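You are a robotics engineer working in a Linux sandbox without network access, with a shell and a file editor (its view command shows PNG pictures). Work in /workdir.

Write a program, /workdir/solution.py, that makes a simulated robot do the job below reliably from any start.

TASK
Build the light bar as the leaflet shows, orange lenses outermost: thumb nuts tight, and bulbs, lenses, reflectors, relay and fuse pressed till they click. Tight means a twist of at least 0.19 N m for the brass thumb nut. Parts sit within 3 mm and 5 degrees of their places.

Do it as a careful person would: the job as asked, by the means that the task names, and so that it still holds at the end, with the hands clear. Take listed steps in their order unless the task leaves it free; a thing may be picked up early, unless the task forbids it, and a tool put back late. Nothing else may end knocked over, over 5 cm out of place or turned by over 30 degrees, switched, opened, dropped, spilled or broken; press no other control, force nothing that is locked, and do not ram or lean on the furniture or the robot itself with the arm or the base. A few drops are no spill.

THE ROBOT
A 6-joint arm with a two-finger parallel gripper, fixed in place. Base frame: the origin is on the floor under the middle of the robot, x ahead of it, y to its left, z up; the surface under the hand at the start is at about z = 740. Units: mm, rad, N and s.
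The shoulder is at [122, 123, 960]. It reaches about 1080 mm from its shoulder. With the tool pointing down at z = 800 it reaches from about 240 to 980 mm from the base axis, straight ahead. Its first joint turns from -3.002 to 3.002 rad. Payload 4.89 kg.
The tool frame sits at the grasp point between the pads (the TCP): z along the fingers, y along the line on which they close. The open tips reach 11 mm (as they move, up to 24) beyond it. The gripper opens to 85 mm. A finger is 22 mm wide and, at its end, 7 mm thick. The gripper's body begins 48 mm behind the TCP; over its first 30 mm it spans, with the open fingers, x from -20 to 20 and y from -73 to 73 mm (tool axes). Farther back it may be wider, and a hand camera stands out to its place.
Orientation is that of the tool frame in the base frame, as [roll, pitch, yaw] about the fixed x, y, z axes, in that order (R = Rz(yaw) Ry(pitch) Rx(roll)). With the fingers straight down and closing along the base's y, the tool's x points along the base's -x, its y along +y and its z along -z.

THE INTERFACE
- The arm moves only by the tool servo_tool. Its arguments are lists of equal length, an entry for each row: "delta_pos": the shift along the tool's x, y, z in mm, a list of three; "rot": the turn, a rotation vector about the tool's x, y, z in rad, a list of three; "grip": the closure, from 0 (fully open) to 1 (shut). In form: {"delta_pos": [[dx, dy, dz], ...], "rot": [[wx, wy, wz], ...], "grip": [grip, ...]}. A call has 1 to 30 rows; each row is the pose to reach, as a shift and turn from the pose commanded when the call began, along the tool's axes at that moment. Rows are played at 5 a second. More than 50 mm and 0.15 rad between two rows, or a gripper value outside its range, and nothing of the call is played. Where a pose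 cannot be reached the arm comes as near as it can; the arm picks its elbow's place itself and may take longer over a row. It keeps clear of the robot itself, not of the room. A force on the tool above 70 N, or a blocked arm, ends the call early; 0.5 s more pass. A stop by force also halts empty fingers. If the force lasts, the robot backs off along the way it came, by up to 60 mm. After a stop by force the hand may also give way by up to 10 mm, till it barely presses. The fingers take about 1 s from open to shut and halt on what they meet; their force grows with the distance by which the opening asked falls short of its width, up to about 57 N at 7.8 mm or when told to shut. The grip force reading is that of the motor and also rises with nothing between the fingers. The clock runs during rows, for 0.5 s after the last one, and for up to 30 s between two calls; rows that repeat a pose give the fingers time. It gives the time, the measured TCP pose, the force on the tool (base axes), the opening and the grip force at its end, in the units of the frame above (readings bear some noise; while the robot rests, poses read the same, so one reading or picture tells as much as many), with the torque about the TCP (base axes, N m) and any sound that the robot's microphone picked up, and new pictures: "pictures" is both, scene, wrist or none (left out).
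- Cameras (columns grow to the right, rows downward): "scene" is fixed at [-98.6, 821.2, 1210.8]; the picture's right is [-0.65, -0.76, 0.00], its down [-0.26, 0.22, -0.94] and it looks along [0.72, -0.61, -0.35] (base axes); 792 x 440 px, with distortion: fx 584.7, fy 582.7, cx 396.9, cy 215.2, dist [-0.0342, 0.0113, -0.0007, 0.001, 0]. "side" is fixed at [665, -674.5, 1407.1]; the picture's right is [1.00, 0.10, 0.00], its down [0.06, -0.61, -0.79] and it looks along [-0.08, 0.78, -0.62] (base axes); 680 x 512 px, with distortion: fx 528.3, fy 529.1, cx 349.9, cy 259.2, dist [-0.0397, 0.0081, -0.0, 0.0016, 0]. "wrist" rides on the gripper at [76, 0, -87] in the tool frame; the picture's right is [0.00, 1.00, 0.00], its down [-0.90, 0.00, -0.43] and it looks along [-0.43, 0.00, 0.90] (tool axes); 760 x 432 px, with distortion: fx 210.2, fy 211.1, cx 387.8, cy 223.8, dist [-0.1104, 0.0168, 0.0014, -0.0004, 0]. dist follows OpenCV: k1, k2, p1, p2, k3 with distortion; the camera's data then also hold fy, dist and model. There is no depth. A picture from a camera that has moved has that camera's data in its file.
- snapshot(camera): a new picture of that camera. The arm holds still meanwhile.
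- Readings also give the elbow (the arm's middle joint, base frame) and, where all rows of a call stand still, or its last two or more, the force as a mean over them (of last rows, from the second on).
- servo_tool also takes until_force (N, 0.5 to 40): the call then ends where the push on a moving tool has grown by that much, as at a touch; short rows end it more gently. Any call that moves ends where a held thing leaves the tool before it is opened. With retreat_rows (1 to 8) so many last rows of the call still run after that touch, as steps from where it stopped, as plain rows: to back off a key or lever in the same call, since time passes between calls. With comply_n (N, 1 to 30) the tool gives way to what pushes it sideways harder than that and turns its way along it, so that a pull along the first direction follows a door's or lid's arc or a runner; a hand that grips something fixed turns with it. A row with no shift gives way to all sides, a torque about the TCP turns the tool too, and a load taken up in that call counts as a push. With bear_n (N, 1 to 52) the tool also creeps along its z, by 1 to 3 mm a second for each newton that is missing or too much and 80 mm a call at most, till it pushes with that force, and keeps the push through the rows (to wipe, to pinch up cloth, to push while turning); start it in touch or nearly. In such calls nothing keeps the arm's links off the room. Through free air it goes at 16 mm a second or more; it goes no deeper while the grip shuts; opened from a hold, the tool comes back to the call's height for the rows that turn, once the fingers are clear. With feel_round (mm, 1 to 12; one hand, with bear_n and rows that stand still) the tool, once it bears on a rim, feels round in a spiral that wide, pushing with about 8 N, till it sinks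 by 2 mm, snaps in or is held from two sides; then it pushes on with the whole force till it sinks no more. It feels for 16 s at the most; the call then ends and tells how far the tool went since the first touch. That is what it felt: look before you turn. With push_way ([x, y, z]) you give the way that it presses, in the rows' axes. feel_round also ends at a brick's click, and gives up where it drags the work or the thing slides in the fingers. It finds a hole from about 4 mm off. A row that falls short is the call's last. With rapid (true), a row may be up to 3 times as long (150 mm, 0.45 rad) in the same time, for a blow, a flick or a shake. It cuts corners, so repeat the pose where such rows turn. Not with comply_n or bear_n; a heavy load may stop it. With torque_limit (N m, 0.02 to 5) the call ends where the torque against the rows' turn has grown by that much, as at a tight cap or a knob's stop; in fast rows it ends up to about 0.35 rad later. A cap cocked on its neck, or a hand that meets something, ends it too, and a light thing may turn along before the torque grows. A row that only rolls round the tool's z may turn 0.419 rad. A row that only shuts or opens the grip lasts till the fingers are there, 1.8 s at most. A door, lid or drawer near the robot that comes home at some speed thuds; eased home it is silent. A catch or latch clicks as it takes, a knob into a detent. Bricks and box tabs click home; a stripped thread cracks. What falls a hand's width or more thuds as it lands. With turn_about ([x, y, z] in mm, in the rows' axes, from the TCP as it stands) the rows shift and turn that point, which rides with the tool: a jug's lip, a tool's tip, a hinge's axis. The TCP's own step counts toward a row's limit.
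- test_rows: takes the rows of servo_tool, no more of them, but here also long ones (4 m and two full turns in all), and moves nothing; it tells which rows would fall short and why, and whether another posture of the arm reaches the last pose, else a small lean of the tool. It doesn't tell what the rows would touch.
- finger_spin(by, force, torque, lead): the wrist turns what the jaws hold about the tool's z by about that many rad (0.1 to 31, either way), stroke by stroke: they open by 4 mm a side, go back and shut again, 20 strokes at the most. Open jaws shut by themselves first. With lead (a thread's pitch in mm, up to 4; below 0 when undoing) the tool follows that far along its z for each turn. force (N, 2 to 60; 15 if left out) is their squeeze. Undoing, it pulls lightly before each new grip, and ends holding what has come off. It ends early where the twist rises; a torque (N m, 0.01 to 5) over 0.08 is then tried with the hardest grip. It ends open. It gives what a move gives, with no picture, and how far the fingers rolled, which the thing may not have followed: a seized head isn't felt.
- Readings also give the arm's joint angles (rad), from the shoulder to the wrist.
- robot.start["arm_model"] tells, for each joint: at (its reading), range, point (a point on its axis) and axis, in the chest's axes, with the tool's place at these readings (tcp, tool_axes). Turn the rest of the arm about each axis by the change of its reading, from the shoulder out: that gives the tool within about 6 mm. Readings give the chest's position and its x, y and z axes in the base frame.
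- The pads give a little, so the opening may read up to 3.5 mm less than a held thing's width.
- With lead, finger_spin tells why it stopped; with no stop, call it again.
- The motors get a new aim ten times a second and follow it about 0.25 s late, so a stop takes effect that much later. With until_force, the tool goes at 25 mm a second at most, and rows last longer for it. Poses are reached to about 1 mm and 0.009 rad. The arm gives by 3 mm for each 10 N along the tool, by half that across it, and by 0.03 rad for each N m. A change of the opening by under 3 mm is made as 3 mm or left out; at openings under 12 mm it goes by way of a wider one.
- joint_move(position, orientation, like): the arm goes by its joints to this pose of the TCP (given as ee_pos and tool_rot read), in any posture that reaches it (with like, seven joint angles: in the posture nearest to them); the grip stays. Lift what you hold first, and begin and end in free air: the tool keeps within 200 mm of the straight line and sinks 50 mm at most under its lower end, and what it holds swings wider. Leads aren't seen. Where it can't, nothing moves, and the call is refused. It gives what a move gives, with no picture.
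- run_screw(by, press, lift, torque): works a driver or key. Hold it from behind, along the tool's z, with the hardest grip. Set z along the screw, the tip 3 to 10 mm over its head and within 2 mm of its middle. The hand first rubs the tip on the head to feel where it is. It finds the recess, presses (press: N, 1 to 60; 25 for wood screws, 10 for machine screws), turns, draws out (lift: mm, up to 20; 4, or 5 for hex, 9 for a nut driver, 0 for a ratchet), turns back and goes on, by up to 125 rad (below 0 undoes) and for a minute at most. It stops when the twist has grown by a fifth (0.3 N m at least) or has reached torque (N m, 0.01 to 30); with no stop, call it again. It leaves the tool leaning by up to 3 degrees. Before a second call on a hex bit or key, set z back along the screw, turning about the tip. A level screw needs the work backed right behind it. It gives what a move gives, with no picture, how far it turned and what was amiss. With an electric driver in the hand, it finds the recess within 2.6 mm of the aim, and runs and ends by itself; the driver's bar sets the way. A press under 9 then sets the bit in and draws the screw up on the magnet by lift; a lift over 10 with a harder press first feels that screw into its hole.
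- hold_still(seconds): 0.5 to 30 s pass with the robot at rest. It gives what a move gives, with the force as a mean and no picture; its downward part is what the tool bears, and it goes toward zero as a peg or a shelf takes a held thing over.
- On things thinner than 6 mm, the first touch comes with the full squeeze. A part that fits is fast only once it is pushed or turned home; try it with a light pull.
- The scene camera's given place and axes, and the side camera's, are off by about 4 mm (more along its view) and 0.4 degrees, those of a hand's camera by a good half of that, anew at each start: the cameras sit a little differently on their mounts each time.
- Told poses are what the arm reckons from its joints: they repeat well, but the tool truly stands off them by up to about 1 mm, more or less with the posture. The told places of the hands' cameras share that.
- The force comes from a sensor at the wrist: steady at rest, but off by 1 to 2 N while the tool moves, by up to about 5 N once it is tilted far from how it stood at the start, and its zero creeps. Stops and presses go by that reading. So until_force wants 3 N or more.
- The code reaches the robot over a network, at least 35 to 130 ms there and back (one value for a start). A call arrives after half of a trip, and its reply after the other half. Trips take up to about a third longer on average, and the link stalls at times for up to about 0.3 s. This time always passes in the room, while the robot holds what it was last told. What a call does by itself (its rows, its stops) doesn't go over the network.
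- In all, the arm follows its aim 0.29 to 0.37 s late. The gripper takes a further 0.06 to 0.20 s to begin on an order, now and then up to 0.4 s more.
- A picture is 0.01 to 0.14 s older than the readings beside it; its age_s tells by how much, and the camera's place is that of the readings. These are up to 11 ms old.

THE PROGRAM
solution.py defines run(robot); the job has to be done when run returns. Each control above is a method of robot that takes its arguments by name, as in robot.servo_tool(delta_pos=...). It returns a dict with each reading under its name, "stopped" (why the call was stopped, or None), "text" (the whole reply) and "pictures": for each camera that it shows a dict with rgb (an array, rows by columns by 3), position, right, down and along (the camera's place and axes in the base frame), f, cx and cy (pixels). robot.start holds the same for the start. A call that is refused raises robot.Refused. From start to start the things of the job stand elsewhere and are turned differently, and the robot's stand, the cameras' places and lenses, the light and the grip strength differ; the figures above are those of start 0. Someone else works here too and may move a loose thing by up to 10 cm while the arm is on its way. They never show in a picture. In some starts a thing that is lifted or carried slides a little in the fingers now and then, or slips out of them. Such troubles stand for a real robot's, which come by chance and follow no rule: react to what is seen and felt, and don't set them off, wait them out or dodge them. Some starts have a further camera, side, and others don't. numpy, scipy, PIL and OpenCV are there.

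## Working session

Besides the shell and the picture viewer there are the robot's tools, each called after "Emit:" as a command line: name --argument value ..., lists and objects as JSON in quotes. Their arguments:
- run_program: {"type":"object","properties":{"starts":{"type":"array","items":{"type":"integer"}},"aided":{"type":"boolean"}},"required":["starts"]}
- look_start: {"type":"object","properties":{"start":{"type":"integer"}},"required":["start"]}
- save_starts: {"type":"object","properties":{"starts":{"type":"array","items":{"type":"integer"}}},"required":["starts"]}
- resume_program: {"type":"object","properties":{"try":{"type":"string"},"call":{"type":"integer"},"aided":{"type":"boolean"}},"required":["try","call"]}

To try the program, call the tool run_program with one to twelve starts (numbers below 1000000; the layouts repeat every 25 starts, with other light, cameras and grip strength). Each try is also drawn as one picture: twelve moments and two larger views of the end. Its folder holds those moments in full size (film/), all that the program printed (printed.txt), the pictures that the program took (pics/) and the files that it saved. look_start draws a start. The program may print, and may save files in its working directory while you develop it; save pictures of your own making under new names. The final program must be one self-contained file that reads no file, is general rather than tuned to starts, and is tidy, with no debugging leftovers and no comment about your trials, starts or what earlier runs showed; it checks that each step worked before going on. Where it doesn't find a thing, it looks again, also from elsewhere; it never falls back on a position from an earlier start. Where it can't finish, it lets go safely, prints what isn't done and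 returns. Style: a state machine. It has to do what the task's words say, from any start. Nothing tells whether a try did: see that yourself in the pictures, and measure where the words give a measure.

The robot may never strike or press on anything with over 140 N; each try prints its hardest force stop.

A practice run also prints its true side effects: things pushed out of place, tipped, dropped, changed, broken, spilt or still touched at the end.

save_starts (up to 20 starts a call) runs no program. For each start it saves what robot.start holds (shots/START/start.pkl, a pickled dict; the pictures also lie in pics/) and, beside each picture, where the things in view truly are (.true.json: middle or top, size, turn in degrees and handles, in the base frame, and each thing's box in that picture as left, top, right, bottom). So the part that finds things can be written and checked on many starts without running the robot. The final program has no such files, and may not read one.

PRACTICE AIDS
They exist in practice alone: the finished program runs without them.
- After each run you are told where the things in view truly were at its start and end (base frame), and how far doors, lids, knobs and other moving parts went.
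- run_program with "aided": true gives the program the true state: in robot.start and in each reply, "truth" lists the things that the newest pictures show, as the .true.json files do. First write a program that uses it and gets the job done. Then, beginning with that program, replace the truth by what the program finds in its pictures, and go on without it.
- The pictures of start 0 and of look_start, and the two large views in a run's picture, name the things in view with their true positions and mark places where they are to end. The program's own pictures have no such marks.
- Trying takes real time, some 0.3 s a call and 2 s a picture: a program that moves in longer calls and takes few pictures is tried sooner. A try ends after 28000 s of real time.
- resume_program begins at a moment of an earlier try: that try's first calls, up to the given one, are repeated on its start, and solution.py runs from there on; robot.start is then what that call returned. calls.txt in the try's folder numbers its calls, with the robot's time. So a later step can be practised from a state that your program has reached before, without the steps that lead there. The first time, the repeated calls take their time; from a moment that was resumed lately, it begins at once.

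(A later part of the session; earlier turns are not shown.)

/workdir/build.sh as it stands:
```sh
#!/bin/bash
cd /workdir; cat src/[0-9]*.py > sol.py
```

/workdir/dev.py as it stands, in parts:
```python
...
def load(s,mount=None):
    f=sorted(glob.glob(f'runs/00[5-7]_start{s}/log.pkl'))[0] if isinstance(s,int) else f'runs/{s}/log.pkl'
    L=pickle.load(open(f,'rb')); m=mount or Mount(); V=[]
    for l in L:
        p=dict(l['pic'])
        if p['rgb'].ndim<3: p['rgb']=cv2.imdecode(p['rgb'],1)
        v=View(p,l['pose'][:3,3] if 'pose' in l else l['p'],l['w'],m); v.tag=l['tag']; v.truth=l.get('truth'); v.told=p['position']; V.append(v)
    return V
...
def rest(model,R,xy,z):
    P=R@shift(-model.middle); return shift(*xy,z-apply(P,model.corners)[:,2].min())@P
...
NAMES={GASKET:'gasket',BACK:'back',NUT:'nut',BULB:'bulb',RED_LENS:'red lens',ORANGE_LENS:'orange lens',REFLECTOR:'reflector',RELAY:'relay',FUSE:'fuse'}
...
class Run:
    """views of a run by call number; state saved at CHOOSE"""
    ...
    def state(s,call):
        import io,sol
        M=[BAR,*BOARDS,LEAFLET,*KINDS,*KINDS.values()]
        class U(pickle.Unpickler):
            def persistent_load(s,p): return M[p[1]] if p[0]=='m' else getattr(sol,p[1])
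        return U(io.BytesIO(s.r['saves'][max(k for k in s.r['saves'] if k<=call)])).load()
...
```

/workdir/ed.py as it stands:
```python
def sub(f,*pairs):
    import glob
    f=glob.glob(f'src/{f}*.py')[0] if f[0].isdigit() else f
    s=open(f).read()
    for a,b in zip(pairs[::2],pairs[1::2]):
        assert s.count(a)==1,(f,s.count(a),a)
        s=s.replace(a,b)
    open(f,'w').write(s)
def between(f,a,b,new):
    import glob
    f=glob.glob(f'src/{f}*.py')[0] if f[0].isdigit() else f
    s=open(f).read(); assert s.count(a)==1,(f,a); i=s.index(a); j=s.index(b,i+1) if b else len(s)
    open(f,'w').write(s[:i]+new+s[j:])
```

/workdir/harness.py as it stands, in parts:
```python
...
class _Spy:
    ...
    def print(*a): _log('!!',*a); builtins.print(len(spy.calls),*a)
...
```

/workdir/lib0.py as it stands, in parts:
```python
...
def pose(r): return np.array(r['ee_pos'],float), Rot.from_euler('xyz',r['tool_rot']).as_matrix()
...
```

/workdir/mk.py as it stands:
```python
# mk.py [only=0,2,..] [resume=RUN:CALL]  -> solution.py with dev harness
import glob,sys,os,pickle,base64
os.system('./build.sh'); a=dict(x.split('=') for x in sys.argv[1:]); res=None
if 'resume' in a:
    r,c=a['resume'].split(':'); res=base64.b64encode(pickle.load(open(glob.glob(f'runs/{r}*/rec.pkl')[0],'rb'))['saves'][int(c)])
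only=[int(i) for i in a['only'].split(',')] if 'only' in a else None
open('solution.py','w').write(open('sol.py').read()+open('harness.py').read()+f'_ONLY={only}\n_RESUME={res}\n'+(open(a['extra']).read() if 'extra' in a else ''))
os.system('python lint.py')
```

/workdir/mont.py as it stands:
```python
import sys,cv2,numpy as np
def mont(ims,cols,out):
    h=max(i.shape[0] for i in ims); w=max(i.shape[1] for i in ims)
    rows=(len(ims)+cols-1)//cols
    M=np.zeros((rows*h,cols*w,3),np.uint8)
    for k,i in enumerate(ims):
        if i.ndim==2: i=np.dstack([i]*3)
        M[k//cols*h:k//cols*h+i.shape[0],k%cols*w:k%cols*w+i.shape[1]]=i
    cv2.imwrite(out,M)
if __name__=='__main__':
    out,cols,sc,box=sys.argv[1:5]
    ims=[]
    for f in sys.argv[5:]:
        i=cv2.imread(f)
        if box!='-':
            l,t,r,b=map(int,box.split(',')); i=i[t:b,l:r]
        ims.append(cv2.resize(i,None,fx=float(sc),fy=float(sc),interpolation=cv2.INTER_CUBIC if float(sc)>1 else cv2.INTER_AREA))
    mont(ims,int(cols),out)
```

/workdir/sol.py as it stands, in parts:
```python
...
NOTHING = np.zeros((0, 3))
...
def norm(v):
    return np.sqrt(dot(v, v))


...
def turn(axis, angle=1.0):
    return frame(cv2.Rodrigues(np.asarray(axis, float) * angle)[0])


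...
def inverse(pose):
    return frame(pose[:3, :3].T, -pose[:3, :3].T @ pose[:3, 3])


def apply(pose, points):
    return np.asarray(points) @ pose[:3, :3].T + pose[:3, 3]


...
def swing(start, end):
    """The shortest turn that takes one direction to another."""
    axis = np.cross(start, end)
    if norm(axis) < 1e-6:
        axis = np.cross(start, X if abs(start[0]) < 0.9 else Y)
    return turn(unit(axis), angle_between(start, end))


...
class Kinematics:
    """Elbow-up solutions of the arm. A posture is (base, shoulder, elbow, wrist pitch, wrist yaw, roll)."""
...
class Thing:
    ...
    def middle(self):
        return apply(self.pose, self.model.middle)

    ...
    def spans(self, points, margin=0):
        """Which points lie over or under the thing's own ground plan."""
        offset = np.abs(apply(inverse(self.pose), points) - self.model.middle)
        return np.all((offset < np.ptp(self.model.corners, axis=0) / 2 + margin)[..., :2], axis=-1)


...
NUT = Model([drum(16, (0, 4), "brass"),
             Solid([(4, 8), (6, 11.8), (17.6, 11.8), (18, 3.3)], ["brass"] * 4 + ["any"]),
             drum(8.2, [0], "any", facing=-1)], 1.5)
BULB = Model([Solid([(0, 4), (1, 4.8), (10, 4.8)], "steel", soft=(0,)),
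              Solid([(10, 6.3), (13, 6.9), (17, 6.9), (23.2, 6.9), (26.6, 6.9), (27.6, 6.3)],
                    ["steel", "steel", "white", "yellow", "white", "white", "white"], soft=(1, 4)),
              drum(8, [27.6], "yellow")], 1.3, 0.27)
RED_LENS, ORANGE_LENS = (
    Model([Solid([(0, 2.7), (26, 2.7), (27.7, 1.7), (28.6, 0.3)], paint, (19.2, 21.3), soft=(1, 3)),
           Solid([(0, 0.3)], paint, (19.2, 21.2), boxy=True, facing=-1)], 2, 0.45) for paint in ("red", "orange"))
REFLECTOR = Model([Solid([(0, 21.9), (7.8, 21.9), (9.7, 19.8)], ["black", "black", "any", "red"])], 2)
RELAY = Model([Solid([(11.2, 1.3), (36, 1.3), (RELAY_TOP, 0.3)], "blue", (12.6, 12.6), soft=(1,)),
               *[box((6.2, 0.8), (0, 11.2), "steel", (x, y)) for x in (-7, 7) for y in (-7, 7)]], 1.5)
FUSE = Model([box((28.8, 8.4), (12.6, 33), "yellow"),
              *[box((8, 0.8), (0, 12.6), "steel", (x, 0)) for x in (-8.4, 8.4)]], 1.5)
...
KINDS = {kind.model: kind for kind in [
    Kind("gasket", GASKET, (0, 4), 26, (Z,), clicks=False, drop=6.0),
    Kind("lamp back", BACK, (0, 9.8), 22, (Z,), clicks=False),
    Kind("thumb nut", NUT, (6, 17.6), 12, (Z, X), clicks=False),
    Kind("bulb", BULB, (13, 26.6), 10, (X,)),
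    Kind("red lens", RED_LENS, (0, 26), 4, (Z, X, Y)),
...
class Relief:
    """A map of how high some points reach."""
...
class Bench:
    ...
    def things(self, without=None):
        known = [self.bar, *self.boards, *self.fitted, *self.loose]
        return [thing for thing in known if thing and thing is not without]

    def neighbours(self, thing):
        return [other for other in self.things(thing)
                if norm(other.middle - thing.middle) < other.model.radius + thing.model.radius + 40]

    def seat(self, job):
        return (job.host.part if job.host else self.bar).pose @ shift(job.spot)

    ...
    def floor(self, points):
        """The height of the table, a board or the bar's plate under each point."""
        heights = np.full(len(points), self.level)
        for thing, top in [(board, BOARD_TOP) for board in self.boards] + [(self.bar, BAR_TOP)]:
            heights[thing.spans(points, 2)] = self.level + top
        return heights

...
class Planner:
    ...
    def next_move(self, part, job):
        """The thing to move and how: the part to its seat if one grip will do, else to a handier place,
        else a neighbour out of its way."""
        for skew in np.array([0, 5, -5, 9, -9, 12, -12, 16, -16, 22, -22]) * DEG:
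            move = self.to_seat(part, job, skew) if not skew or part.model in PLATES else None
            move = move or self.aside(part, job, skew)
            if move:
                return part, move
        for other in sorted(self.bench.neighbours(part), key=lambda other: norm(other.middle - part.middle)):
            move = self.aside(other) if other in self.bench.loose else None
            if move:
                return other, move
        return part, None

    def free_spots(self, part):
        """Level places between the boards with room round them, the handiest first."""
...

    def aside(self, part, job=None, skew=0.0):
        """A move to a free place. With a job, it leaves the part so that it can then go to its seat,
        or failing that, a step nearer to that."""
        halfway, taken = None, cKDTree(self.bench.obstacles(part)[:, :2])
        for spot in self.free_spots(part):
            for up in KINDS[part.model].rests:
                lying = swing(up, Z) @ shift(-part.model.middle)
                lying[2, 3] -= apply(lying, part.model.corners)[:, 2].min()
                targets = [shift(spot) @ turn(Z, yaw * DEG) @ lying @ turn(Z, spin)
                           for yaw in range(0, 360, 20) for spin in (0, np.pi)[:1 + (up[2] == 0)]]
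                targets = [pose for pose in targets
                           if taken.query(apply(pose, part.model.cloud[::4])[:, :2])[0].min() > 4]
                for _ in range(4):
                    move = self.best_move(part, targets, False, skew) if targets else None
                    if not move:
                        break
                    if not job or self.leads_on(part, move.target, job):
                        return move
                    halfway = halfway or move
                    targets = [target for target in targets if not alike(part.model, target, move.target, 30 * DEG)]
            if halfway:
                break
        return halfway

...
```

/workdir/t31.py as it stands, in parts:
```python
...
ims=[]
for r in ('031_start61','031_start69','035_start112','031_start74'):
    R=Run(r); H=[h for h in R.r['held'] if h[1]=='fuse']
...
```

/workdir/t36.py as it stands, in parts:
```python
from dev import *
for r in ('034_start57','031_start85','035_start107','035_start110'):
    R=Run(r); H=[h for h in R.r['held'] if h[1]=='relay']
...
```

View /workdir/v/o.png

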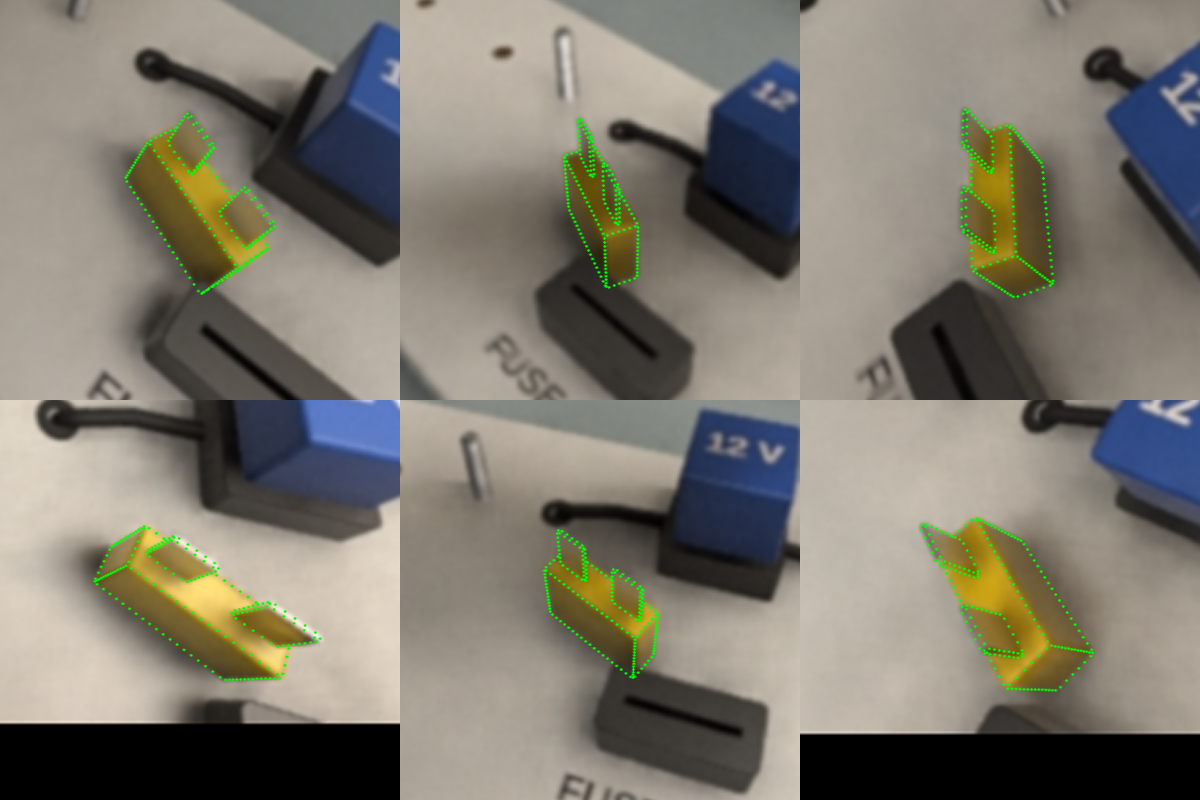

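```bash
cd /workdir && python - <<'E'
from ed import *
sub('65','''        for other in sorted(self.bench.neighbours(part), key=lambda other: norm(other.middle - part.middle)):
            move = self.aside(other) if other in self.bench.loose else None
            if move:
                return other, move
''','''        for other in [part, *sorted(self.bench.neighbours(part), key=lambda other: norm(other.middle - part.middle))]:
            move = self.aside(other, any_way_up=True) if other in self.bench.loose else None
            if move:
                return other, move
''',
'''    def aside(self, part, job=None, skew=0.0):
''','''    def aside(self, part, job=None, skew=0.0, any_way_up=False):
''',
'''        for spot in self.free_spots(part):
            for up in KINDS[part.model].rests:
''','''        as_it_lies = max((X, Y, Z, -X, -Y, -Z), key=lambda up: up @ part.pose[2, :3])
        for spot in self.free_spots(part):
            for up in KINDS[part.model].rests + (as_it_lies,) * any_way_up:
''',
'''        else a neighbour out of its way."""''','''        else it or a neighbour to a free place, if need be as it lies."""''')
E
./build.sh; cat > t38.py <<'E'
from dev import *
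from multiprocessing import Pool
import os
def chain(b,P,part,job):
    out=''
    for _ in range(6):
        th,m=P.next_move(part,job)
        if not m: return out+'X'
        if m.final: return out+'F'
        out+=('s' if m.skew else 'a') if th is part else 'n'; th.pose=m.target
    return out+'L'
def one(a):
    run,j,seed=a; R=Run(run); rng=np.random.default_rng(seed)
    for k in sorted(R.r['saves']):
        b,jobs,_,st=R.state(k)[:4]
        if all(x.done for x in jobs[:j]): break
    b.felt=[]; b.cloth=Relief(NOTHING,15); job=jobs[j]; M=job.kind.model; part=next(t for t in b.loose if t.model is M)
    P=Planner(Kinematics(R.r['start']),b); ob=cKDTree(np.vstack([t.cloud for t in b.things() if t is not part]))
    ups={NUT:[Z,-Z,X],BULB:[X,X,-Z],RED_LENS:[Z,-Z,X,Y],ORANGE_LENS:[Z,-Z,X,Y],REFLECTOR:[Z,-Z],RELAY:[-Z,X,Y],FUSE:[Y,Y,X,-Z]}[M]
    up=ups[rng.integers(len(ups))]
    for _ in range(500):
        xy=b.seat(job)[:2,3]+rng.normal(0,45,2); z=b.floor(np.array([[*xy,b.level+20]]))[0]
        part.pose=rest(M,turn(Z,rng.uniform(0,7))@swing(up,Z),xy,z); c=part.cloud
        if ob.query(c[c[:,2]>z+3])[0].min()>1.5 and np.ptp(b.floor(c*[1,1,0]+Z*(b.level+20)))<.5 and not any(t.spans(part.middle[None])[0] for t in b.fitted): break
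    p=apply(inverse(b.bar.pose),part.middle).round(); t=time.time(); r=chain(b,P,part,job)
    return run,NAMES[M],up.astype(int),p,r,round(time.time()-t),a
if __name__=='__main__':
    A=[(run,j,100*i+j+1000*n) for n,run in enumerate(('036_start102','035_start110','031_start74')) for j in (5,7,9,11,13,15,16,17,18,19) for i in range(int(sys.argv[1]))]
    with Pool(os.cpu_count()) as p: O=p.map(one,A,1)
    pickle.dump(O,open('v/t38.pkl','wb'))
    from collections import Counter
    for n in NAMES.values():
        c=Counter(o[4] for o in O if o[1]==n)
        if c: print(n,dict(c))
    for o in O:
        if o[4][-1]!='F': print(o[1:])
E
nproc; OMP_NUM_THREADS=1 timeout 570 python t38.py 4
```

```text
2
nut {'aF': 5, 'F': 9, 'saF': 1, 'aaF': 8, 'aaaF': 1}
bulb {'aF': 19, 'F': 4, 'aaF': 1}
red lens {'F': 8, 'aF': 4}
orange lens {'aF': 7, 'F': 3, 'X': 1, 'sF': 1}
reflector {'aF': 12, 'F': 12}
relay {'sF': 2, 'F': 6, 'aF': 3, 'X': 1}
fuse {'F': 5, 'aF': 4, 'aaF': 2, 'sF': 1}
('orange lens', array([1, 0, 0]), array([ 73., 123.,  22.]), 'X', 4, ('035_start110', 15, 1015))
('relay', array([ 0,  0, -1]), array([ 61., 133.,  19.]), 'X', 3, ('035_start110', 18, 1318))
```

```bash
cd /workdir && python mk.py only=18,19 resume=044_start151:79
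```

```text
unknown attrs set()
unused [] [] long lines 0
```

Emit:
resume_program --try "044_start151" --call 79

```text
start 151: the program ran to its end; ended at 323 s after 49 calls; force stops 0; side effects: none; picture: runs/045_start151/film.png
truly, at the start (base frame, mm): white light bar middle [830.0, 211.0, 760.0], turned -90.0 degrees; black gasket middle [927.0, 580.0, 759.0], turned -86.0 degrees; grey lamp back middle [842.0, 574.0, 756.0], turned -86.0 degrees; black gasket middle [925.0, -135.0, 759.0], turned -90.0 degrees; grey lamp back middle [837.0, -185.0, 757.0], turned -94.0 degrees; brass thumb nut middle [705.0, 609.0, 758.0], turned -2.0 degrees; led bulb middle [643.0, 509.0, 756.0], turned 57.0 degrees; brass thumb nut middle [701.0, 549.0, 758.0], turned 121.0 degrees; led bulb middle [658.0, 564.0, 756.0], turned -11.0 degrees; orange lens middle [762.0, 659.0, 763.0], turned -135.0 degrees; red lens middle [762.0, 569.0, 763.0], turned -86.0 degrees; round reflector middle [766.0, 496.0, 754.0], turned -86.0 degrees; blue relay middle [650.0, 458.0, 763.0], turned -96.0 degrees; brass thumb nut middle [588.0, -42.0, 749.0], turned -94.0 degrees; led bulb middle [670.0, -100.0, 756.0], turned 148.0 degrees; brass thumb nut middle [614.0, -250.0, 752.0], turned -2.0 degrees
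truly, at the end (base frame, mm): white light bar middle [830.0, 211.0, 760.0], turned -90.0 degrees; black gasket middle [927.0, 580.0, 759.0], turned -86.0 degrees; grey lamp back middle [842.0, 574.0, 756.0], turned -86.0 degrees; black gasket middle [925.0, -135.0, 759.0], turned -90.0 degrees; grey lamp back middle [837.0, -185.0, 757.0], turned -94.0 degrees; brass thumb nut middle [705.0, 609.0, 758.0], turned -2.0 degrees; led bulb middle [645.0, 508.0, 756.0], turned -34.0 degrees; brass thumb nut middle [701.0, 549.0, 758.0], turned 121.0 degrees; led bulb middle [658.0, 565.0, 756.0], turned 76.0 degrees; orange lens middle [762.0, 659.0, 763.0], turned -135.0 degrees; red lens middle [762.0, 569.0, 763.0], turned -86.0 degrees; round reflector middle [766.0, 496.0, 754.0], turned -86.0 degrees; blue relay middle [860.0, 210.0, 775.0], turned -90.0 degrees; brass thumb nut middle [588.0, -42.0, 749.0], turned -94.0 degrees; led bulb middle [670.0, -100.0, 756.0], turned 148.0 degrees; brass thumb nut middle [614.0, -250.0, 752.0], turned -2.0 degrees
49 The light bar is built.
done 2/2 calls 49 real 100
```

```bash
cd /workdir && python mk.py && cp sol.py solution.py && cp sol.py v/sol_046.py && python -c "import solution" && tail -3 solution.py
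```

```text
unknown attrs set()
unused [] [] long lines 0

def run(robot):
    Builder(robot).run()
```

Emit:
run_program --starts '[174,175,176,177,178,179,180,181,182,183,184,185]'

```text
start 174: the program ran to its end; ended at 1354 s after 577 calls; force stops 0; side effects: none; picture: runs/046_start174/film.png
truly, at the start (base frame, mm): white light bar middle [684.0, 220.0, 760.0], turned -96.0 degrees; black gasket middle [775.0, 565.0, 759.0], turned -90.0 degrees; grey lamp back middle [690.0, 565.0, 756.0], turned -90.0 degrees; black gasket middle [775.0, -135.0, 759.0], turned -90.0 degrees; grey lamp back middle [690.0, -135.0, 757.0], turned -90.0 degrees; brass thumb nut middle [488.0, 467.0, 758.0], turned 117.0 degrees; led bulb middle [557.0, 608.0, 756.0], turned -169.0 degrees; brass thumb nut middle [543.0, 577.0, 758.0], turned -90.0 degrees; led bulb middle [495.0, 638.0, 756.0], turned -33.0 degrees; orange lens middle [609.0, 638.0, 763.0], turned -90.0 degrees; red lens middle [609.0, 565.0, 763.0], turned -90.0 degrees; round reflector middle [609.0, 492.0, 754.0], turned -90.0 degrees; blue relay middle [487.0, 571.0, 763.0], turned -164.0 degrees; brass thumb nut middle [525.0, -92.0, 758.0], turned -139.0 degrees; led bulb middle [536.0, -154.0, 756.0], turned 50.0 degrees; brass thumb nut middle [490.0, -191.0, 758.0], turned -106.0 degrees
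truly, at the end (base frame, mm): white light bar middle [684.0, 220.0, 760.0], turned -96.0 degrees; black gasket middle [725.0, 356.0, 756.0], turned -96.0 degrees; grey lamp back middle [725.0, 356.0, 765.0], turned -96.0 degrees; black gasket middle [694.0, 77.0, 756.0], turned 83.0 degrees; grey lamp back middle [694.0, 77.0, 765.0], turned 84.0 degrees; brass thumb nut middle [718.0, 294.0, 777.0], turned 80.0 degrees; led bulb middle [728.0, 382.0, 776.0], turned -52.0 degrees; brass thumb nut middle [732.0, 417.0, 777.0], turned -118.0 degrees; led bulb middle [722.0, 330.0, 776.0], turned -171.0 degrees; orange lens middle [728.0, 382.0, 783.0], turned -96.0 degrees; red lens middle [722.0, 330.0, 783.0], turned -96.0 degrees; round reflector middle [663.0, 363.0, 759.0], turned -118.0 degrees; blue relay middle [713.0, 216.0, 775.0], turned 84.0 degrees; brass thumb nut middle [687.0, 16.0, 777.0], turned -148.0 degrees; led bulb middle [697.0, 103.0, 776.0], turned -112.0 degrees; brass thumb nut middle [701.0, 139.0, 777.0], turned -86.0 degrees
left orange lens: a fitted part has popped out
The light bar is built.

start 175: the program ran to its end; ended at 1353 s after 588 calls; force stops 0; side effects: none; picture: runs/046_start175/film.png
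truly, at the start (base frame, mm): white light bar middle [701.0, 177.0, 760.0], turned -92.0 degrees; black gasket middle [825.0, 515.0, 759.0], turned -90.0 degrees; grey lamp back middle [740.0, 515.0, 756.0], turned -90.0 degrees; black gasket middle [836.0, -186.0, 759.0], turned -93.0 degrees; grey lamp back middle [751.0, -182.0, 757.0], turned -93.0 degrees; brass thumb nut middle [593.0, 589.0, 758.0], turned -90.0 degrees; led bulb middle [805.0, 631.0, 747.0], turned 85.0 degrees; brass thumb nut middle [604.0, 490.0, 758.0], turned 83.0 degrees; led bulb middle [541.0, 417.0, 756.0], turned 25.0 degrees; orange lens middle [659.0, 588.0, 763.0], turned -90.0 degrees; red lens middle [659.0, 515.0, 763.0], turned -90.0 degrees; round reflector middle [659.0, 442.0, 754.0], turned -90.0 degrees; blue relay middle [547.0, 458.0, 763.0], turned -176.0 degrees; brass thumb nut middle [539.0, -231.0, 758.0], turned -104.0 degrees; led bulb middle [564.0, -84.0, 756.0], turned -177.0 degrees; brass thumb nut middle [599.0, -120.0, 758.0], turned -94.0 degrees
truly, at the end (base frame, mm): white light bar middle [701.0, 176.0, 760.0], turned -92.0 degrees; black gasket middle [732.0, 316.0, 756.0], turned -92.0 degrees; grey lamp back middle [731.0, 316.0, 765.0], turned -92.0 degrees; black gasket middle [723.0, 35.0, 756.0], turned -92.0 degrees; grey lamp back middle [723.0, 36.0, 765.0], turned -91.0 degrees; brass thumb nut middle [729.0, 254.0, 777.0], turned -120.0 degrees; led bulb middle [730.0, 290.0, 776.0], turned 89.0 degrees; brass thumb nut middle [733.0, 378.0, 777.0], turned 65.0 degrees; led bulb middle [732.0, 342.0, 776.0], turned -46.0 degrees; orange lens middle [732.0, 342.0, 783.0], turned -91.0 degrees; red lens middle [730.0, 290.0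, 783.0], turned -91.0 degrees; round reflector middle [669.0, 317.0, 759.0], turned -99.0 degrees; blue relay middle [731.0, 175.0, 775.0], turned -92.0 degrees; brass thumb nut middle [725.0, 98.0, 777.0], turned -82.0 degrees; led bulb middle [722.0, 10.0, 776.0], turned 119.0 degrees; brass thumb nut middle [721.0, -26.0, 777.0], turned -111.0 degrees
left outer thumb nut: the part has slipped out
The light bar is built.

start 176: the program ran to its end; ended at 1364 s after 605 calls; force stops 0; side effects: none; picture: runs/046_start176/film.png
truly, at the start (base frame, mm): white light bar middle [830.0, 211.0, 760.0], turned -90.0 degrees; black gasket middle [927.0, 580.0, 759.0], turned -86.0 degrees; grey lamp back middle [842.0, 574.0, 756.0], turned -86.0 degrees; black gasket middle [925.0, -135.0, 759.0], turned -90.0 degrees; grey lamp back middle [837.0, -185.0, 757.0], turned -94.0 degrees; brass thumb nut middle [705.0, 609.0, 758.0], turned -2.0 degrees; led bulb middle [643.0, 509.0, 756.0], turned 57.0 degrees; brass thumb nut middle [701.0, 549.0, 758.0], turned 121.0 degrees; led bulb middle [658.0, 564.0, 756.0], turned -11.0 degrees; orange lens middle [761.0, 659.0, 763.0], turned -135.0 degrees; red lens middle [761.0, 569.0, 763.0], turned -86.0 degrees; round reflector middle [766.0, 496.0, 754.0], turned -86.0 degrees; blue relay middle [650.0, 458.0, 763.0], turned -96.0 degrees; brass thumb nut middle [588.0, -42.0, 749.0], turned -94.0 degrees; led bulb middle [670.0, -99.0, 756.0], turned 148.0 degrees; brass thumb nut middle [614.0, -250.0, 752.0], turned -2.0 degrees
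truly, at the end (base frame, mm): white light bar middle [829.0, 211.0, 760.0], turned -90.0 degrees; black gasket middle [856.0, 351.0, 756.0], turned -90.0 degrees; grey lamp back middle [856.0, 351.0, 765.0], turned -91.0 degrees; black gasket middle [854.0, 71.0, 756.0], turned -91.0 degrees; grey lamp back middle [854.0, 72.0, 765.0], turned -91.0 degrees; brass thumb nut middle [855.0, 289.0, 777.0], turned -41.0 degrees; led bulb middle [856.0, 377.0, 776.0], turned -166.0 degrees; brass thumb nut middle [856.0, 413.0, 777.0], turned 90.0 degrees; led bulb middle [856.0, 325.0, 776.0], turned 179.0 degrees; orange lens middle [856.0, 377.0, 783.0], turned -90.0 degrees; red lens middle [856.0, 325.0, 783.0], turned -90.0 degrees; round reflector middle [794.0, 352.0, 759.0], turned -92.0 degrees; blue relay middle [859.0, 211.0, 775.0], turned -90.0 degrees; brass thumb nut middle [854.0, 9.0, 777.0], turned -4.0 degrees; led bulb middle [854.0, 45.0, 776.0], turned 104.0 degrees; brass thumb nut middle [854.0, 133.0, 777.0], turned -47.0 degrees
The light bar is built.

start 177: the program ran to its end; ended at 1467 s after 652 calls; force stops 0; side effects: none; picture: runs/046_start177/film.png
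truly, at the start (base frame, mm): white light bar middle [664.0, 277.0, 760.0], turned -88.0 degrees; black gasket middle [775.0, 615.0, 759.0], turned -90.0 degrees; grey lamp back middle [690.0, 615.0, 756.0], turned -90.0 degrees; black gasket middle [775.0, -85.0, 759.0], turned -90.0 degrees; grey lamp back middle [690.0, -85.0, 757.0], turned -90.0 degrees; brass thumb nut middle [519.0, 698.0, 758.0], turned 162.0 degrees; led bulb middle [525.0, 651.0, 756.0], turned 118.0 degrees; brass thumb nut middle [535.0, 609.0, 758.0], turned 1.0 degrees; led bulb middle [557.0, 708.0, 756.0], turned 108.0 degrees; orange lens middle [609.0, 688.0, 763.0], turned -90.0 degrees; red lens middle [609.0, 615.0, 763.0], turned -90.0 degrees; round reflector middle [609.0, 542.0, 754.0], turned -90.0 degrees; blue relay middle [456.0, 513.0, 754.0], turned -165.0 degrees; brass thumb nut middle [471.0, -165.0, 750.0], turned 179.0 degrees; led bulb middle [556.0, -152.0, 756.0], turned -6.0 degrees; brass thumb nut middle [447.0, -86.0, 749.0], turned 25.0 degrees
truly, at the end (base frame, mm): white light bar middle [663.0, 276.0, 760.0], turned -88.0 degrees; black gasket middle [684.0, 417.0, 756.0], turned -88.0 degrees; grey lamp back middle [683.0, 417.0, 765.0], turned -88.0 degrees; black gasket middle [694.0, 137.0, 756.0], turned -88.0 degrees; grey lamp back middle [695.0, 137.0, 765.0], turned -88.0 degrees; brass thumb nut middle [686.0, 355.0, 777.0], turned 120.0 degrees; led bulb middle [683.0, 443.0, 776.0], turned -72.0 degrees; brass thumb nut middle [681.0, 479.0, 777.0], turned -14.0 degrees; led bulb middle [685.0, 391.0, 776.0], turned 108.0 degrees; orange lens middle [683.0, 443.0, 783.0], turned -87.0 degrees; red lens middle [685.0, 391.0, 783.0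], turned -87.0 degrees; round reflector middle [622.0, 415.0, 759.0], turned -103.0 degrees; blue relay middle [693.0, 277.0, 775.0], turned 92.0 degrees; brass thumb nut middle [692.0, 199.0, 777.0], turned -147.0 degrees; led bulb middle [694.0, 163.0, 776.0], turned -103.0 degrees; brass thumb nut middle [697.0, 75.0, 777.0], turned -177.0 degrees
right lamp back: the part isn't fast yet
right lamp back: the part isn't fast yet
left orange lens: a fitted part has popped out
The light bar is built.

start 178: the program ran to its end; ended at 1354 s after 566 calls; force stops 0; side effects: none; picture: runs/046_start178/film.png
truly, at the start (base frame, mm): white light bar middle [778.0, 206.0, 760.0], turned -82.0 degrees; black gasket middle [825.0, 565.0, 759.0], turned -90.0 degrees; grey lamp back middle [740.0, 565.0, 756.0], turned -90.0 degrees; black gasket middle [825.0, -135.0, 759.0], turned -90.0 degrees; grey lamp back middle [740.0, -135.0, 757.0], turned -90.0 degrees; brass thumb nut middle [559.0, 651.0, 758.0], turned 38.0 degrees; led bulb middle [517.0, 549.0, 750.0], turned -150.0 degrees; brass thumb nut middle [593.0, 577.0, 758.0], turned -90.0 degrees; led bulb middle [499.0, 529.0, 747.0], turned -41.0 degrees; orange lens middle [659.0, 638.0, 763.0], turned -90.0 degrees; red lens middle [659.0, 565.0, 763.0], turned -90.0 degrees; round reflector middle [659.0, 492.0, 754.0], turned -90.0 degrees; blue relay middle [580.0, 451.0, 759.0], turned -79.0 degrees; brass thumb nut middle [756.0, -255.0, 752.0], turned -176.0 degrees; led bulb middle [625.0, -86.0, 756.0], turned -129.0 degrees; brass thumb nut middle [593.0, -168.0, 758.0], turned 123.0 degrees
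truly, at the end (base frame, mm): white light bar middle [777.0, 206.0, 760.0], turned -82.0 degrees; black gasket middle [784.0, 349.0, 756.0], turned -82.0 degrees; grey lamp back middle [784.0, 348.0, 765.0], turned -82.0 degrees; black gasket middle [822.0, 71.0, 756.0], turned -82.0 degrees; grey lamp back middle [822.0, 70.0, 765.0], turned -82.0 degrees; brass thumb nut middle [792.0, 287.0, 777.0], turned -7.0 degrees; led bulb middle [781.0, 374.0, 776.0], turned -158.0 degrees; brass thumb nut middle [776.0, 409.0, 777.0], turned -108.0 degrees; led bulb middle [788.0, 322.0, 776.0], turned 22.0 degrees; orange lens middle [781.0, 374.0, 783.0], turned -82.0 degrees; red lens middle [788.0, 322.0, 783.0], turned -82.0 degrees; round reflector middle [723.0, 340.0, 759.0], turned -100.0 degrees; blue relay middle [807.0, 210.0, 775.0], turned -82.0 degrees; brass thumb nut middle [830.0, 9.0, 777.0], turned 119.0 degrees; led bulb middle [825.0, 45.0, 776.0], turned 68.0 degrees; brass thumb nut middle [814.0, 132.0, 777.0], turned -175.0 degrees
The light bar is built.

start 179: the program ran to its end; ended at 1458 s after 600 calls; force stops 0; side effects: none; picture: runs/046_start179/film.png
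truly, at the start (base frame, mm): white light bar middle [815.0, 211.0, 760.0], turned -87.0 degrees; black gasket middle [929.0, 585.0, 759.0], turned -86.0 degrees; grey lamp back middle [848.0, 544.0, 756.0], turned 87.0 degrees; black gasket middle [925.0, -135.0, 759.0], turned -90.0 degrees; grey lamp back middle [840.0, -135.0, 757.0], turned -90.0 degrees; brass thumb nut middle [663.0, 646.0, 758.0], turned -139.0 degrees; led bulb middle [614.0, 617.0, 747.0], turned 52.0 degrees; brass thumb nut middle [697.0, 580.0, 758.0], turned -86.0 degrees; led bulb middle [611.0, 537.0, 747.0], turned -177.0 degrees; orange lens middle [747.0, 641.0, 763.0], turned 37.0 degrees; red lens middle [764.0, 573.0, 763.0], turned -86.0 degrees; round reflector middle [769.0, 500.0, 754.0], turned -86.0 degrees; blue relay middle [660.0, 471.0, 763.0], turned -93.0 degrees; brass thumb nut middle [878.0, -244.0, 750.0], turned 17.0 degrees; led bulb middle [748.0, -210.0, 756.0], turned -107.0 degrees; brass thumb nut middle [696.0, -173.0, 758.0], turned 71.0 degrees
truly, at the end (base frame, mm): white light bar middle [810.0, 209.0, 760.0], turned -87.0 degrees; black gasket middle [829.0, 350.0, 756.0], turned -88.0 degrees; grey lamp back middle [829.0, 350.0, 765.0], turned 93.0 degrees; black gasket middle [842.0, 71.0, 756.0], turned -88.0 degrees; grey lamp back middle [843.0, 70.0, 765.0], turned -87.0 degrees; brass thumb nut middle [832.0, 288.0, 777.0], turned -168.0 degrees; led bulb middle [830.0, 324.0, 776.0], turned -27.0 degrees; brass thumb nut middle [826.0, 412.0, 777.0], turned -106.0 degrees; led bulb middle [828.0, 376.0, 776.0], turned 48.0 degrees; orange lens middle [828.0, 376.0, 783.0], turned 93.0 degrees; red lens middle [830.0, 324.0,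 783.0], turned -87.0 degrees; round reflector middle [767.0, 347.0, 759.0], turned -90.0 degrees; blue relay middle [840.0, 210.0, 775.0], turned -87.0 degrees; brass thumb nut middle [839.0, 132.0, 777.0], turned 52.0 degrees; led bulb middle [841.0, 96.0, 776.0], turned -72.0 degrees; brass thumb nut middle [845.0, 8.0, 777.0], turned 16.0 degrees
left lamp back: the bar is no longer where it was seen
left inner bulb: the fingers missed the part
The light bar is built.

start 180: the program ran to its end; ended at 1351 s after 579 calls; force stops 0; side effects: none; picture: runs/046_start180/film.png
truly, at the start (base frame, mm): white light bar middle [613.0, 488.0, 760.0], turned -45.0 degrees; black gasket middle [398.0, 777.0, 759.0], turned -43.0 degrees; grey lamp back middle [340.0, 715.0, 757.0], turned -43.0 degrees; black gasket middle [901.0, 267.0, 759.0], turned -49.0 degrees; grey lamp back middle [836.0, 211.0, 756.0], turned -49.0 degrees; brass thumb nut middle [103.0, 655.0, 749.0], turned 136.0 degrees; led bulb middle [180.0, 606.0, 763.0], turned -43.0 degrees; brass thumb nut middle [231.0, 616.0, 758.0], turned -43.0 degrees; led bulb middle [186.0, 652.0, 756.0], turned -75.0 degrees; orange lens middle [206.0, 710.0, 763.0], turned 89.0 degrees; red lens middle [285.0, 656.0, 763.0], turned -43.0 degrees; round reflector middle [338.0, 606.0, 754.0], turned -43.0 degrees; blue relay middle [304.0, 867.0, 754.0], turned 111.0 degrees; brass thumb nut middle [714.0, 236.0, 758.0], turned -71.0 degrees; led bulb middle [721.0, 183.0, 756.0], turned 33.0 degrees; brass thumb nut middle [750.0, 8.0, 758.0], turned -16.0 degrees
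truly, at the end (base frame, mm): white light bar middle [612.0, 487.0, 760.0], turned -45.0 degrees; black gasket middle [533.0, 606.0, 756.0], turned 135.0 degrees; grey lamp back middle [533.0, 605.0, 765.0], turned 135.0 degrees; black gasket middle [729.0, 406.0, 756.0], turned -45.0 degrees; grey lamp back middle [730.0, 406.0, 765.0], turned -45.0 degrees; brass thumb nut middle [686.0, 450.0, 777.0], turned 4.0 degrees; led bulb middle [551.0, 587.0, 776.0], turned -59.0 degrees; brass thumb nut middle [489.0, 649.0, 777.0], turned -70.0 degrees; led bulb middle [514.0, 624.0, 776.0], turned -57.0 degrees; orange lens middle [514.0, 624.0, 783.0], turned -45.0 degrees; red lens middle [551.0, 587.0, 783.0], turned 135.0 degrees; round reflector middle [488.0, 562.0, 759.0], turned -46.0 degrees; blue relay middle [634.0, 508.0, 775.0], turned -45.0 degrees; brass thumb nut middle [576.0, 561.0, 777.0], turned -61.0 degrees; led bulb middle [748.0, 388.0, 776.0], turned 164.0 degrees; brass thumb nut middle [773.0, 362.0, 777.0], turned -4.0 degrees
The light bar is built.

start 181: the program ran to its end; ended at 1400 s after 630 calls; force stops 0; side effects: none; picture: runs/046_start181/film.png
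truly, at the start (base frame, mm): white light bar middle [651.0, 368.0, 760.0], turned -91.0 degrees; black gasket middle [775.0, 715.0, 759.0], turned -90.0 degrees; grey lamp back middle [690.0, 715.0, 756.0], turned -90.0 degrees; black gasket middle [783.0, 11.0, 759.0], turned -93.0 degrees; grey lamp back middle [712.0, -14.0, 756.0], turned 87.0 degrees; brass thumb nut middle [543.0, 789.0, 758.0], turned -90.0 degrees; led bulb middle [489.0, 789.0, 756.0], turned 71.0 degrees; brass thumb nut middle [551.0, 697.0, 758.0], turned -128.0 degrees; led bulb middle [466.0, 695.0, 747.0], turned -165.0 degrees; orange lens middle [603.0, 827.0, 761.0], turned 19.0 degrees; red lens middle [609.0, 715.0, 763.0], turned -90.0 degrees; round reflector middle [609.0, 642.0, 754.0], turned -90.0 degrees; blue relay middle [493.0, 656.0, 763.0], turned 174.0 degrees; brass thumb nut middle [555.0, 97.0, 758.0], turned -93.0 degrees; led bulb middle [532.0, -3.0, 756.0], turned -15.0 degrees; brass thumb nut middle [552.0, 35.0, 758.0], turned -93.0 degrees
truly, at the end (base frame, mm): white light bar middle [650.0, 368.0, 760.0], turned -91.0 degrees; black gasket middle [678.0, 507.0, 756.0], turned -91.0 degrees; grey lamp back middle [679.0, 508.0, 765.0], turned -91.0 degrees; black gasket middle [673.0, 228.0, 756.0], turned 89.0 degrees; grey lamp back middle [674.0, 227.0, 765.0], turned -91.0 degrees; brass thumb nut middle [675.0, 290.0, 777.0], turned -148.0 degrees; led bulb middle [678.0, 482.0, 776.0], turned -180.0 degrees; brass thumb nut middle [680.0, 570.0, 777.0], turned -162.0 degrees; led bulb middle [679.0, 534.0, 776.0], turned -137.0 degrees; orange lens middle [679.0, 534.0, 783.0], turned 90.0 degrees; red lens middle [678.0, 482.0, 783.0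], turned -90.0 degrees; round reflector middle [617.0, 509.0, 759.0], turned -123.0 degrees; blue relay middle [680.0, 368.0, 775.0], turned 89.0 degrees; brass thumb nut middle [678.0, 446.0, 777.0], turned -76.0 degrees; led bulb middle [674.0, 202.0, 776.0], turned 45.0 degrees; brass thumb nut middle [673.0, 166.0, 777.0], turned -83.0 degrees
left orange lens: the part has slid too far in the fingers
The light bar is built.

start 182: the program ran to its end; ended at 1327 s after 597 calls; force stops 0; side effects: none; picture: runs/046_start182/film.png
truly, at the start (base frame, mm): white light bar middle [736.0, 172.0, 760.0], turned -89.0 degrees; black gasket middle [825.0, 515.0, 759.0], turned -90.0 degrees; grey lamp back middle [740.0, 515.0, 756.0], turned -90.0 degrees; black gasket middle [825.0, -185.0, 759.0], turned -90.0 degrees; grey lamp back middle [740.0, -185.0, 757.0], turned -90.0 degrees; brass thumb nut middle [594.0, 571.0, 758.0], turned -145.0 degrees; led bulb middle [545.0, 608.0, 756.0], turned -13.0 degrees; brass thumb nut middle [593.0, 527.0, 758.0], turned -90.0 degrees; led bulb middle [502.0, 526.0, 747.0], turned 170.0 degrees; orange lens middle [659.0, 588.0, 763.0], turned -90.0 degrees; red lens middle [659.0, 515.0, 763.0], turned -90.0 degrees; round reflector middle [659.0, 442.0, 754.0], turned -90.0 degrees; blue relay middle [585.0, 447.0, 768.0], turned -90.0 degrees; brass thumb nut middle [772.0, -307.0, 752.0], turned -7.0 degrees; led bulb middle [488.0, -162.0, 747.0], turned 9.0 degrees; brass thumb nut middle [593.0, -173.0, 758.0], turned -90.0 degrees
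truly, at the end (base frame, mm): white light bar middle [735.0, 171.0, 760.0], turned -89.0 degrees; black gasket middle [759.0, 312.0, 756.0], turned -89.0 degrees; grey lamp back middle [759.0, 311.0, 765.0], turned -89.0 degrees; black gasket middle [763.0, 32.0, 756.0], turned -89.0 degrees; grey lamp back middle [763.0, 32.0, 765.0], turned -89.0 degrees; brass thumb nut middle [760.0, 250.0, 777.0], turned -175.0 degrees; led bulb middle [759.0, 285.0, 776.0], turned 135.0 degrees; brass thumb nut middle [758.0, 374.0, 777.0], turned -123.0 degrees; led bulb middle [759.0, 337.0, 776.0], turned 106.0 degrees; orange lens middle [758.0, 338.0, 783.0], turned -89.0 degrees; red lens middle [759.0, 286.0, 782.0], turned -89.0 degrees; round reflector middle [697.0, 311.0, 759.0], turned -95.0 degrees; blue relay middle [765.0, 172.0, 775.0], turned -89.0 degrees; brass thumb nut middle [762.0, 94.0, 777.0], turned -110.0 degrees; led bulb middle [763.0, 6.0, 776.0], turned 127.0 degrees; brass thumb nut middle [764.0, -30.0, 777.0], turned -79.0 degrees
right inner bulb: a fitted part has popped out
right inner bulb: the fingers met something on their way down
The light bar is built.

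start 183: the program ran to its end; ended at 1285 s after 569 calls; force stops 0; side effects: none; picture: runs/046_start183/film.png
truly, at the start (base frame, mm): white light bar middle [564.0, 457.0, 760.0], turned -46.0 degrees; black gasket middle [396.0, 771.0, 759.0], turned -45.0 degrees; grey lamp back middle [336.0, 711.0, 757.0], turned -45.0 degrees; black gasket middle [891.0, 276.0, 759.0], turned -45.0 degrees; grey lamp back middle [831.0, 216.0, 757.0], turned -45.0 degrees; brass thumb nut middle [267.0, 447.0, 749.0], turned -34.0 degrees; led bulb middle [189.0, 581.0, 756.0], turned -97.0 degrees; brass thumb nut middle [223.0, 615.0, 758.0], turned -45.0 degrees; led bulb middle [233.0, 552.0, 756.0], turned -61.0 degrees; orange lens middle [166.0, 664.0, 763.0], turned -38.0 degrees; red lens middle [279.0, 653.0, 763.0], turned -45.0 degrees; round reflector middle [320.0, 602.0, 754.0], turned -63.0 degrees; blue relay middle [209.0, 726.0, 763.0], turned 151.0 degrees; brass thumb nut middle [670.0, 173.0, 758.0], turned -86.0 degrees; led bulb middle [655.0, 39.0, 747.0], turned -120.0 degrees; brass thumb nut middle [718.0, 120.0, 758.0], turned -45.0 degrees
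truly, at the end (base frame, mm): white light bar middle [564.0, 456.0, 760.0], turned -46.0 degrees; black gasket middle [484.0, 574.0, 756.0], turned 134.0 degrees; grey lamp back middle [485.0, 574.0, 765.0], turned 135.0 degrees; black gasket middle [680.0, 374.0, 756.0], turned -46.0 degrees; grey lamp back middle [680.0, 375.0, 765.0], turned -46.0 degrees; brass thumb nut middle [528.0, 530.0, 777.0], turned -57.0 degrees; led bulb middle [503.0, 556.0, 776.0], turned 120.0 degrees; brass thumb nut middle [441.0, 618.0, 777.0], turned -71.0 degrees; led bulb middle [466.0, 593.0, 776.0], turned -30.0 degrees; orange lens middle [466.0, 593.0, 783.0], turned -45.0 degrees; red lens middle [503.0, 556.0, 783.0], turned 134.0 degrees; round reflector middle [440.0, 531.0, 759.0], turned -79.0 degrees; blue relay middle [585.0, 477.0, 775.0], turned -46.0 degrees; brass thumb nut middle [724.0, 330.0, 777.0], turned -83.0 degrees; led bulb middle [662.0, 393.0, 776.0], turned -55.0 degrees; brass thumb nut middle [637.0, 419.0, 777.0], turned -26.0 degrees
The light bar is built.

start 184: the program ran to its end; ended at 1399 s after 615 calls; force stops 0; side effects: lamp bulb l0 on the floor; picture: runs/046_start184/film.png
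truly, at the start (base frame, mm): white light bar middle [792.0, 211.0, 760.0], turned -96.0 degrees; black gasket middle [925.0, 565.0, 759.0], turned -90.0 degrees; grey lamp back middle [840.0, 565.0, 757.0], turned -90.0 degrees; black gasket middle [925.0, -135.0, 759.0], turned -90.0 degrees; grey lamp back middle [840.0, -135.0, 756.0], turned -90.0 degrees; brass thumb nut middle [643.0, 652.0, 758.0], turned 4.0 degrees; led bulb middle [617.0, 539.0, 747.0], turned 157.0 degrees; brass thumb nut middle [704.0, 582.0, 758.0], turned -37.0 degrees; led bulb middle [648.0, 583.0, 756.0], turned 91.0 degrees; orange lens middle [714.0, 676.0, 761.0], turned 61.0 degrees; red lens middle [776.0, 569.0, 763.0], turned 1.0 degrees; round reflector middle [759.0, 492.0, 754.0], turned -90.0 degrees; blue relay middle [649.0, 441.0, 758.0], turned -115.0 degrees; brass thumb nut middle [693.0, -61.0, 758.0], turned -90.0 degrees; led bulb middle [669.0, -189.0, 756.0], turned -25.0 degrees; brass thumb nut middle [738.0, -187.0, 758.0], turned 155.0 degrees
truly, at the end (base frame, mm): white light bar middle [792.0, 211.0, 760.0], turned -96.0 degrees; black gasket middle [833.0, 346.0, 756.0], turned -97.0 degrees; grey lamp back middle [834.0, 347.0, 765.0], turned -96.0 degrees; black gasket middle [803.0, 68.0, 756.0], turned 83.0 degrees; grey lamp back middle [803.0, 68.0, 765.0], turned 83.0 degrees; brass thumb nut middle [809.0, 130.0, 777.0], turned -52.0 degrees; led bulb middle [820.0, 415.0, 7.0], turned -77.0 degrees; brass thumb nut middle [841.0, 408.0, 777.0], turned -53.0 degrees; led bulb middle [837.0, 373.0, 776.0], turned -141.0 degrees; orange lens middle [714.0, 676.0, 761.0], turned 61.0 degrees; red lens middle [776.0, 569.0, 763.0],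 turned 1.0 degrees; round reflector middle [759.0, 492.0, 754.0], turned -90.0 degrees; blue relay middle [649.0, 441.0, 758.0], turned -115.0 degrees; brass thumb nut middle [827.0, 285.0, 777.0], turned -68.0 degrees; led bulb middle [799.0, 43.0, 776.0], turned 53.0 degrees; brass thumb nut middle [795.0, 7.0, 777.0], turned -167.0 degrees
right inner thumb nut: the part has slid too far in the fingers
left outer bulb: stopped in row 5: the held thing left the tool
right inner bulb: no grip reaches the part
Not done: right inner bulb, left red lens, right red lens, left orange lens, right orange lens, left reflector, right reflector, relay, fuse

start 185: the program ran to its end; ended at 1281 s after 588 calls; force stops 0; side effects: none; picture: runs/046_start185/film.png
truly, at the start (base frame, mm): white light bar middle [775.0, 315.0, 760.0], turned -90.0 degrees; black gasket middle [867.0, 674.0, 759.0], turned -90.0 degrees; grey lamp back middle [782.0, 675.0, 756.0], turned -90.0 degrees; black gasket middle [875.0, -35.0, 759.0], turned -90.0 degrees; grey lamp back middle [790.0, -35.0, 757.0], turned -90.0 degrees; brass thumb nut middle [622.0, 768.0, 758.0], turned 16.0 degrees; led bulb middle [579.0, 684.0, 756.0], turned -15.0 degrees; brass thumb nut middle [635.0, 688.0, 758.0], turned -90.0 degrees; led bulb middle [574.0, 603.0, 756.0], turned -74.0 degrees; orange lens middle [701.0, 748.0, 763.0], turned -90.0 degrees; red lens middle [701.0, 675.0, 763.0], turned -90.0 degrees; round reflector middle [700.0, 602.0, 754.0], turned -90.0 degrees; blue relay middle [626.0, 608.0, 768.0], turned -90.0 degrees; brass thumb nut middle [571.0, -15.0, 750.0], turned 90.0 degrees; led bulb middle [602.0, 41.0, 756.0], turned 76.0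 degrees; brass thumb nut middle [643.0, -23.0, 758.0], turned -90.0 degrees
truly, at the end (base frame, mm): white light bar middle [774.0, 315.0, 760.0], turned -90.0 degrees; black gasket middle [800.0, 455.0, 756.0], turned -90.0 degrees; grey lamp back middle [800.0, 456.0, 765.0], turned -90.0 degrees; black gasket middle [801.0, 176.0, 756.0], turned 90.0 degrees; grey lamp back middle [800.0, 175.0, 765.0], turned 90.0 degrees; brass thumb nut middle [800.0, 393.0, 777.0], turned -34.0 degrees; led bulb middle [800.0, 429.0, 776.0], turned -168.0 degrees; brass thumb nut middle [800.0, 517.0, 777.0], turned -114.0 degrees; led bulb middle [800.0, 481.0, 776.0], turned -162.0 degrees; orange lens middle [800.0, 481.0, 783.0], turned -90.0 degrees; red lens middle [800.0, 429.0, 783.0], turned -90.0 degrees; round reflector middle [738.0, 455.0, 759.0], turned -106.0 degrees; blue relay middle [805.0, 316.0, 775.0], turned -90.0 degrees; brass thumb nut middle [800.0, 237.0, 777.0], turned 101.0 degrees; led bulb middle [800.0, 149.0, 776.0], turned -166.0 degrees; brass thumb nut middle [801.0, 113.0, 777.0], turned -82.0 degrees
The light bar is built.
```

```bash
cd /workdir; ls runs/046_start184/film; head -3 runs/046_start184/calls.txt; python - <<'E'
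import json,glob
F=sorted(glob.glob('/workdir/runs/046_start184/pics/*_wrist.json'),key=lambda f:int(f.split('/')[-1].split('_')[0]))
print(len(F)); print(json.load(open(F[100])).keys())
for f in F[85:135]:
    p=json.load(open(f)); print(f.split('/')[-1][:3],[round(x) for x in p['position']],end=' | ')
E
```

```text
00_0s.png
01_39s.png
02_109s.png
03_163s.png
04_233s.png
05_325s.png
06_449s.png
07_622s.png
08_857s.png
09_1035s.png
10_1212s.png
11_1399s.png
1 2.7 s servo_tool
2 6.3 s servo_tool
3 9.0 s servo_tool
348
dict_keys(['position', 'right', 'down', 'along', 'f', 'cx', 'cy', 'fy', 'dist', 'model', 'age_s'])
289 [733, 138, 906] | 293 [581, 609, 886] | 299 [614, 706, 892] | 300 [573, 626, 892] | 301 [655, 592, 892] | 302 [586, 608, 924] | 307 [734, 139, 907] | 308 [734, 138, 905] | 351 [779, 60, 924] | 352 [570, 575, 893] | 353 [564, 486, 892] | 354 [652, 487, 892] | 355 [505, 585, 877] | 359 [516, 501, 856] | 363 [606, 545, 891] | 364 [555, 473, 893] | 365 [632, 427, 892] | 366 [586, 591, 892] | 367 [627, 510, 892] | 368 [703, 556, 892] | 369 [600, 582, 950] | 373 [716, 320, 845] | 374 [718, 319, 840] | 385 [718, 320, 862] | 386 [643, 18, 894] | 387 [574, -38, 894] | 388 [634, -104, 893] | 389 [673, -84, 950] | 393 [702, 301, 858] | 394 [702, 301, 839] | 407 [702, 301, 861] | 408 [678, -129, 893] | 409 [597, -168, 892] | 410 [641, -245, 892] | 411 [600, -158, 924] | 415 [649, 270, 861] | 421 [676, 261, 893] | 422 [601, 213, 892] | 423 [654, 142, 892] | 424 [548, 154, 862] | 429 [815, 83, 932] | 430 [815, 82, 926] | 440 [814, 82, 949] | 441 [642, 623, 945] | 442 [585, 673, 942] | 443 [519, 733, 943] | 444 [551, 665, 940] | 445 [630, 620, 942] | 446 [688, 571, 941] | 447 [722, 517, 942] | 
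```

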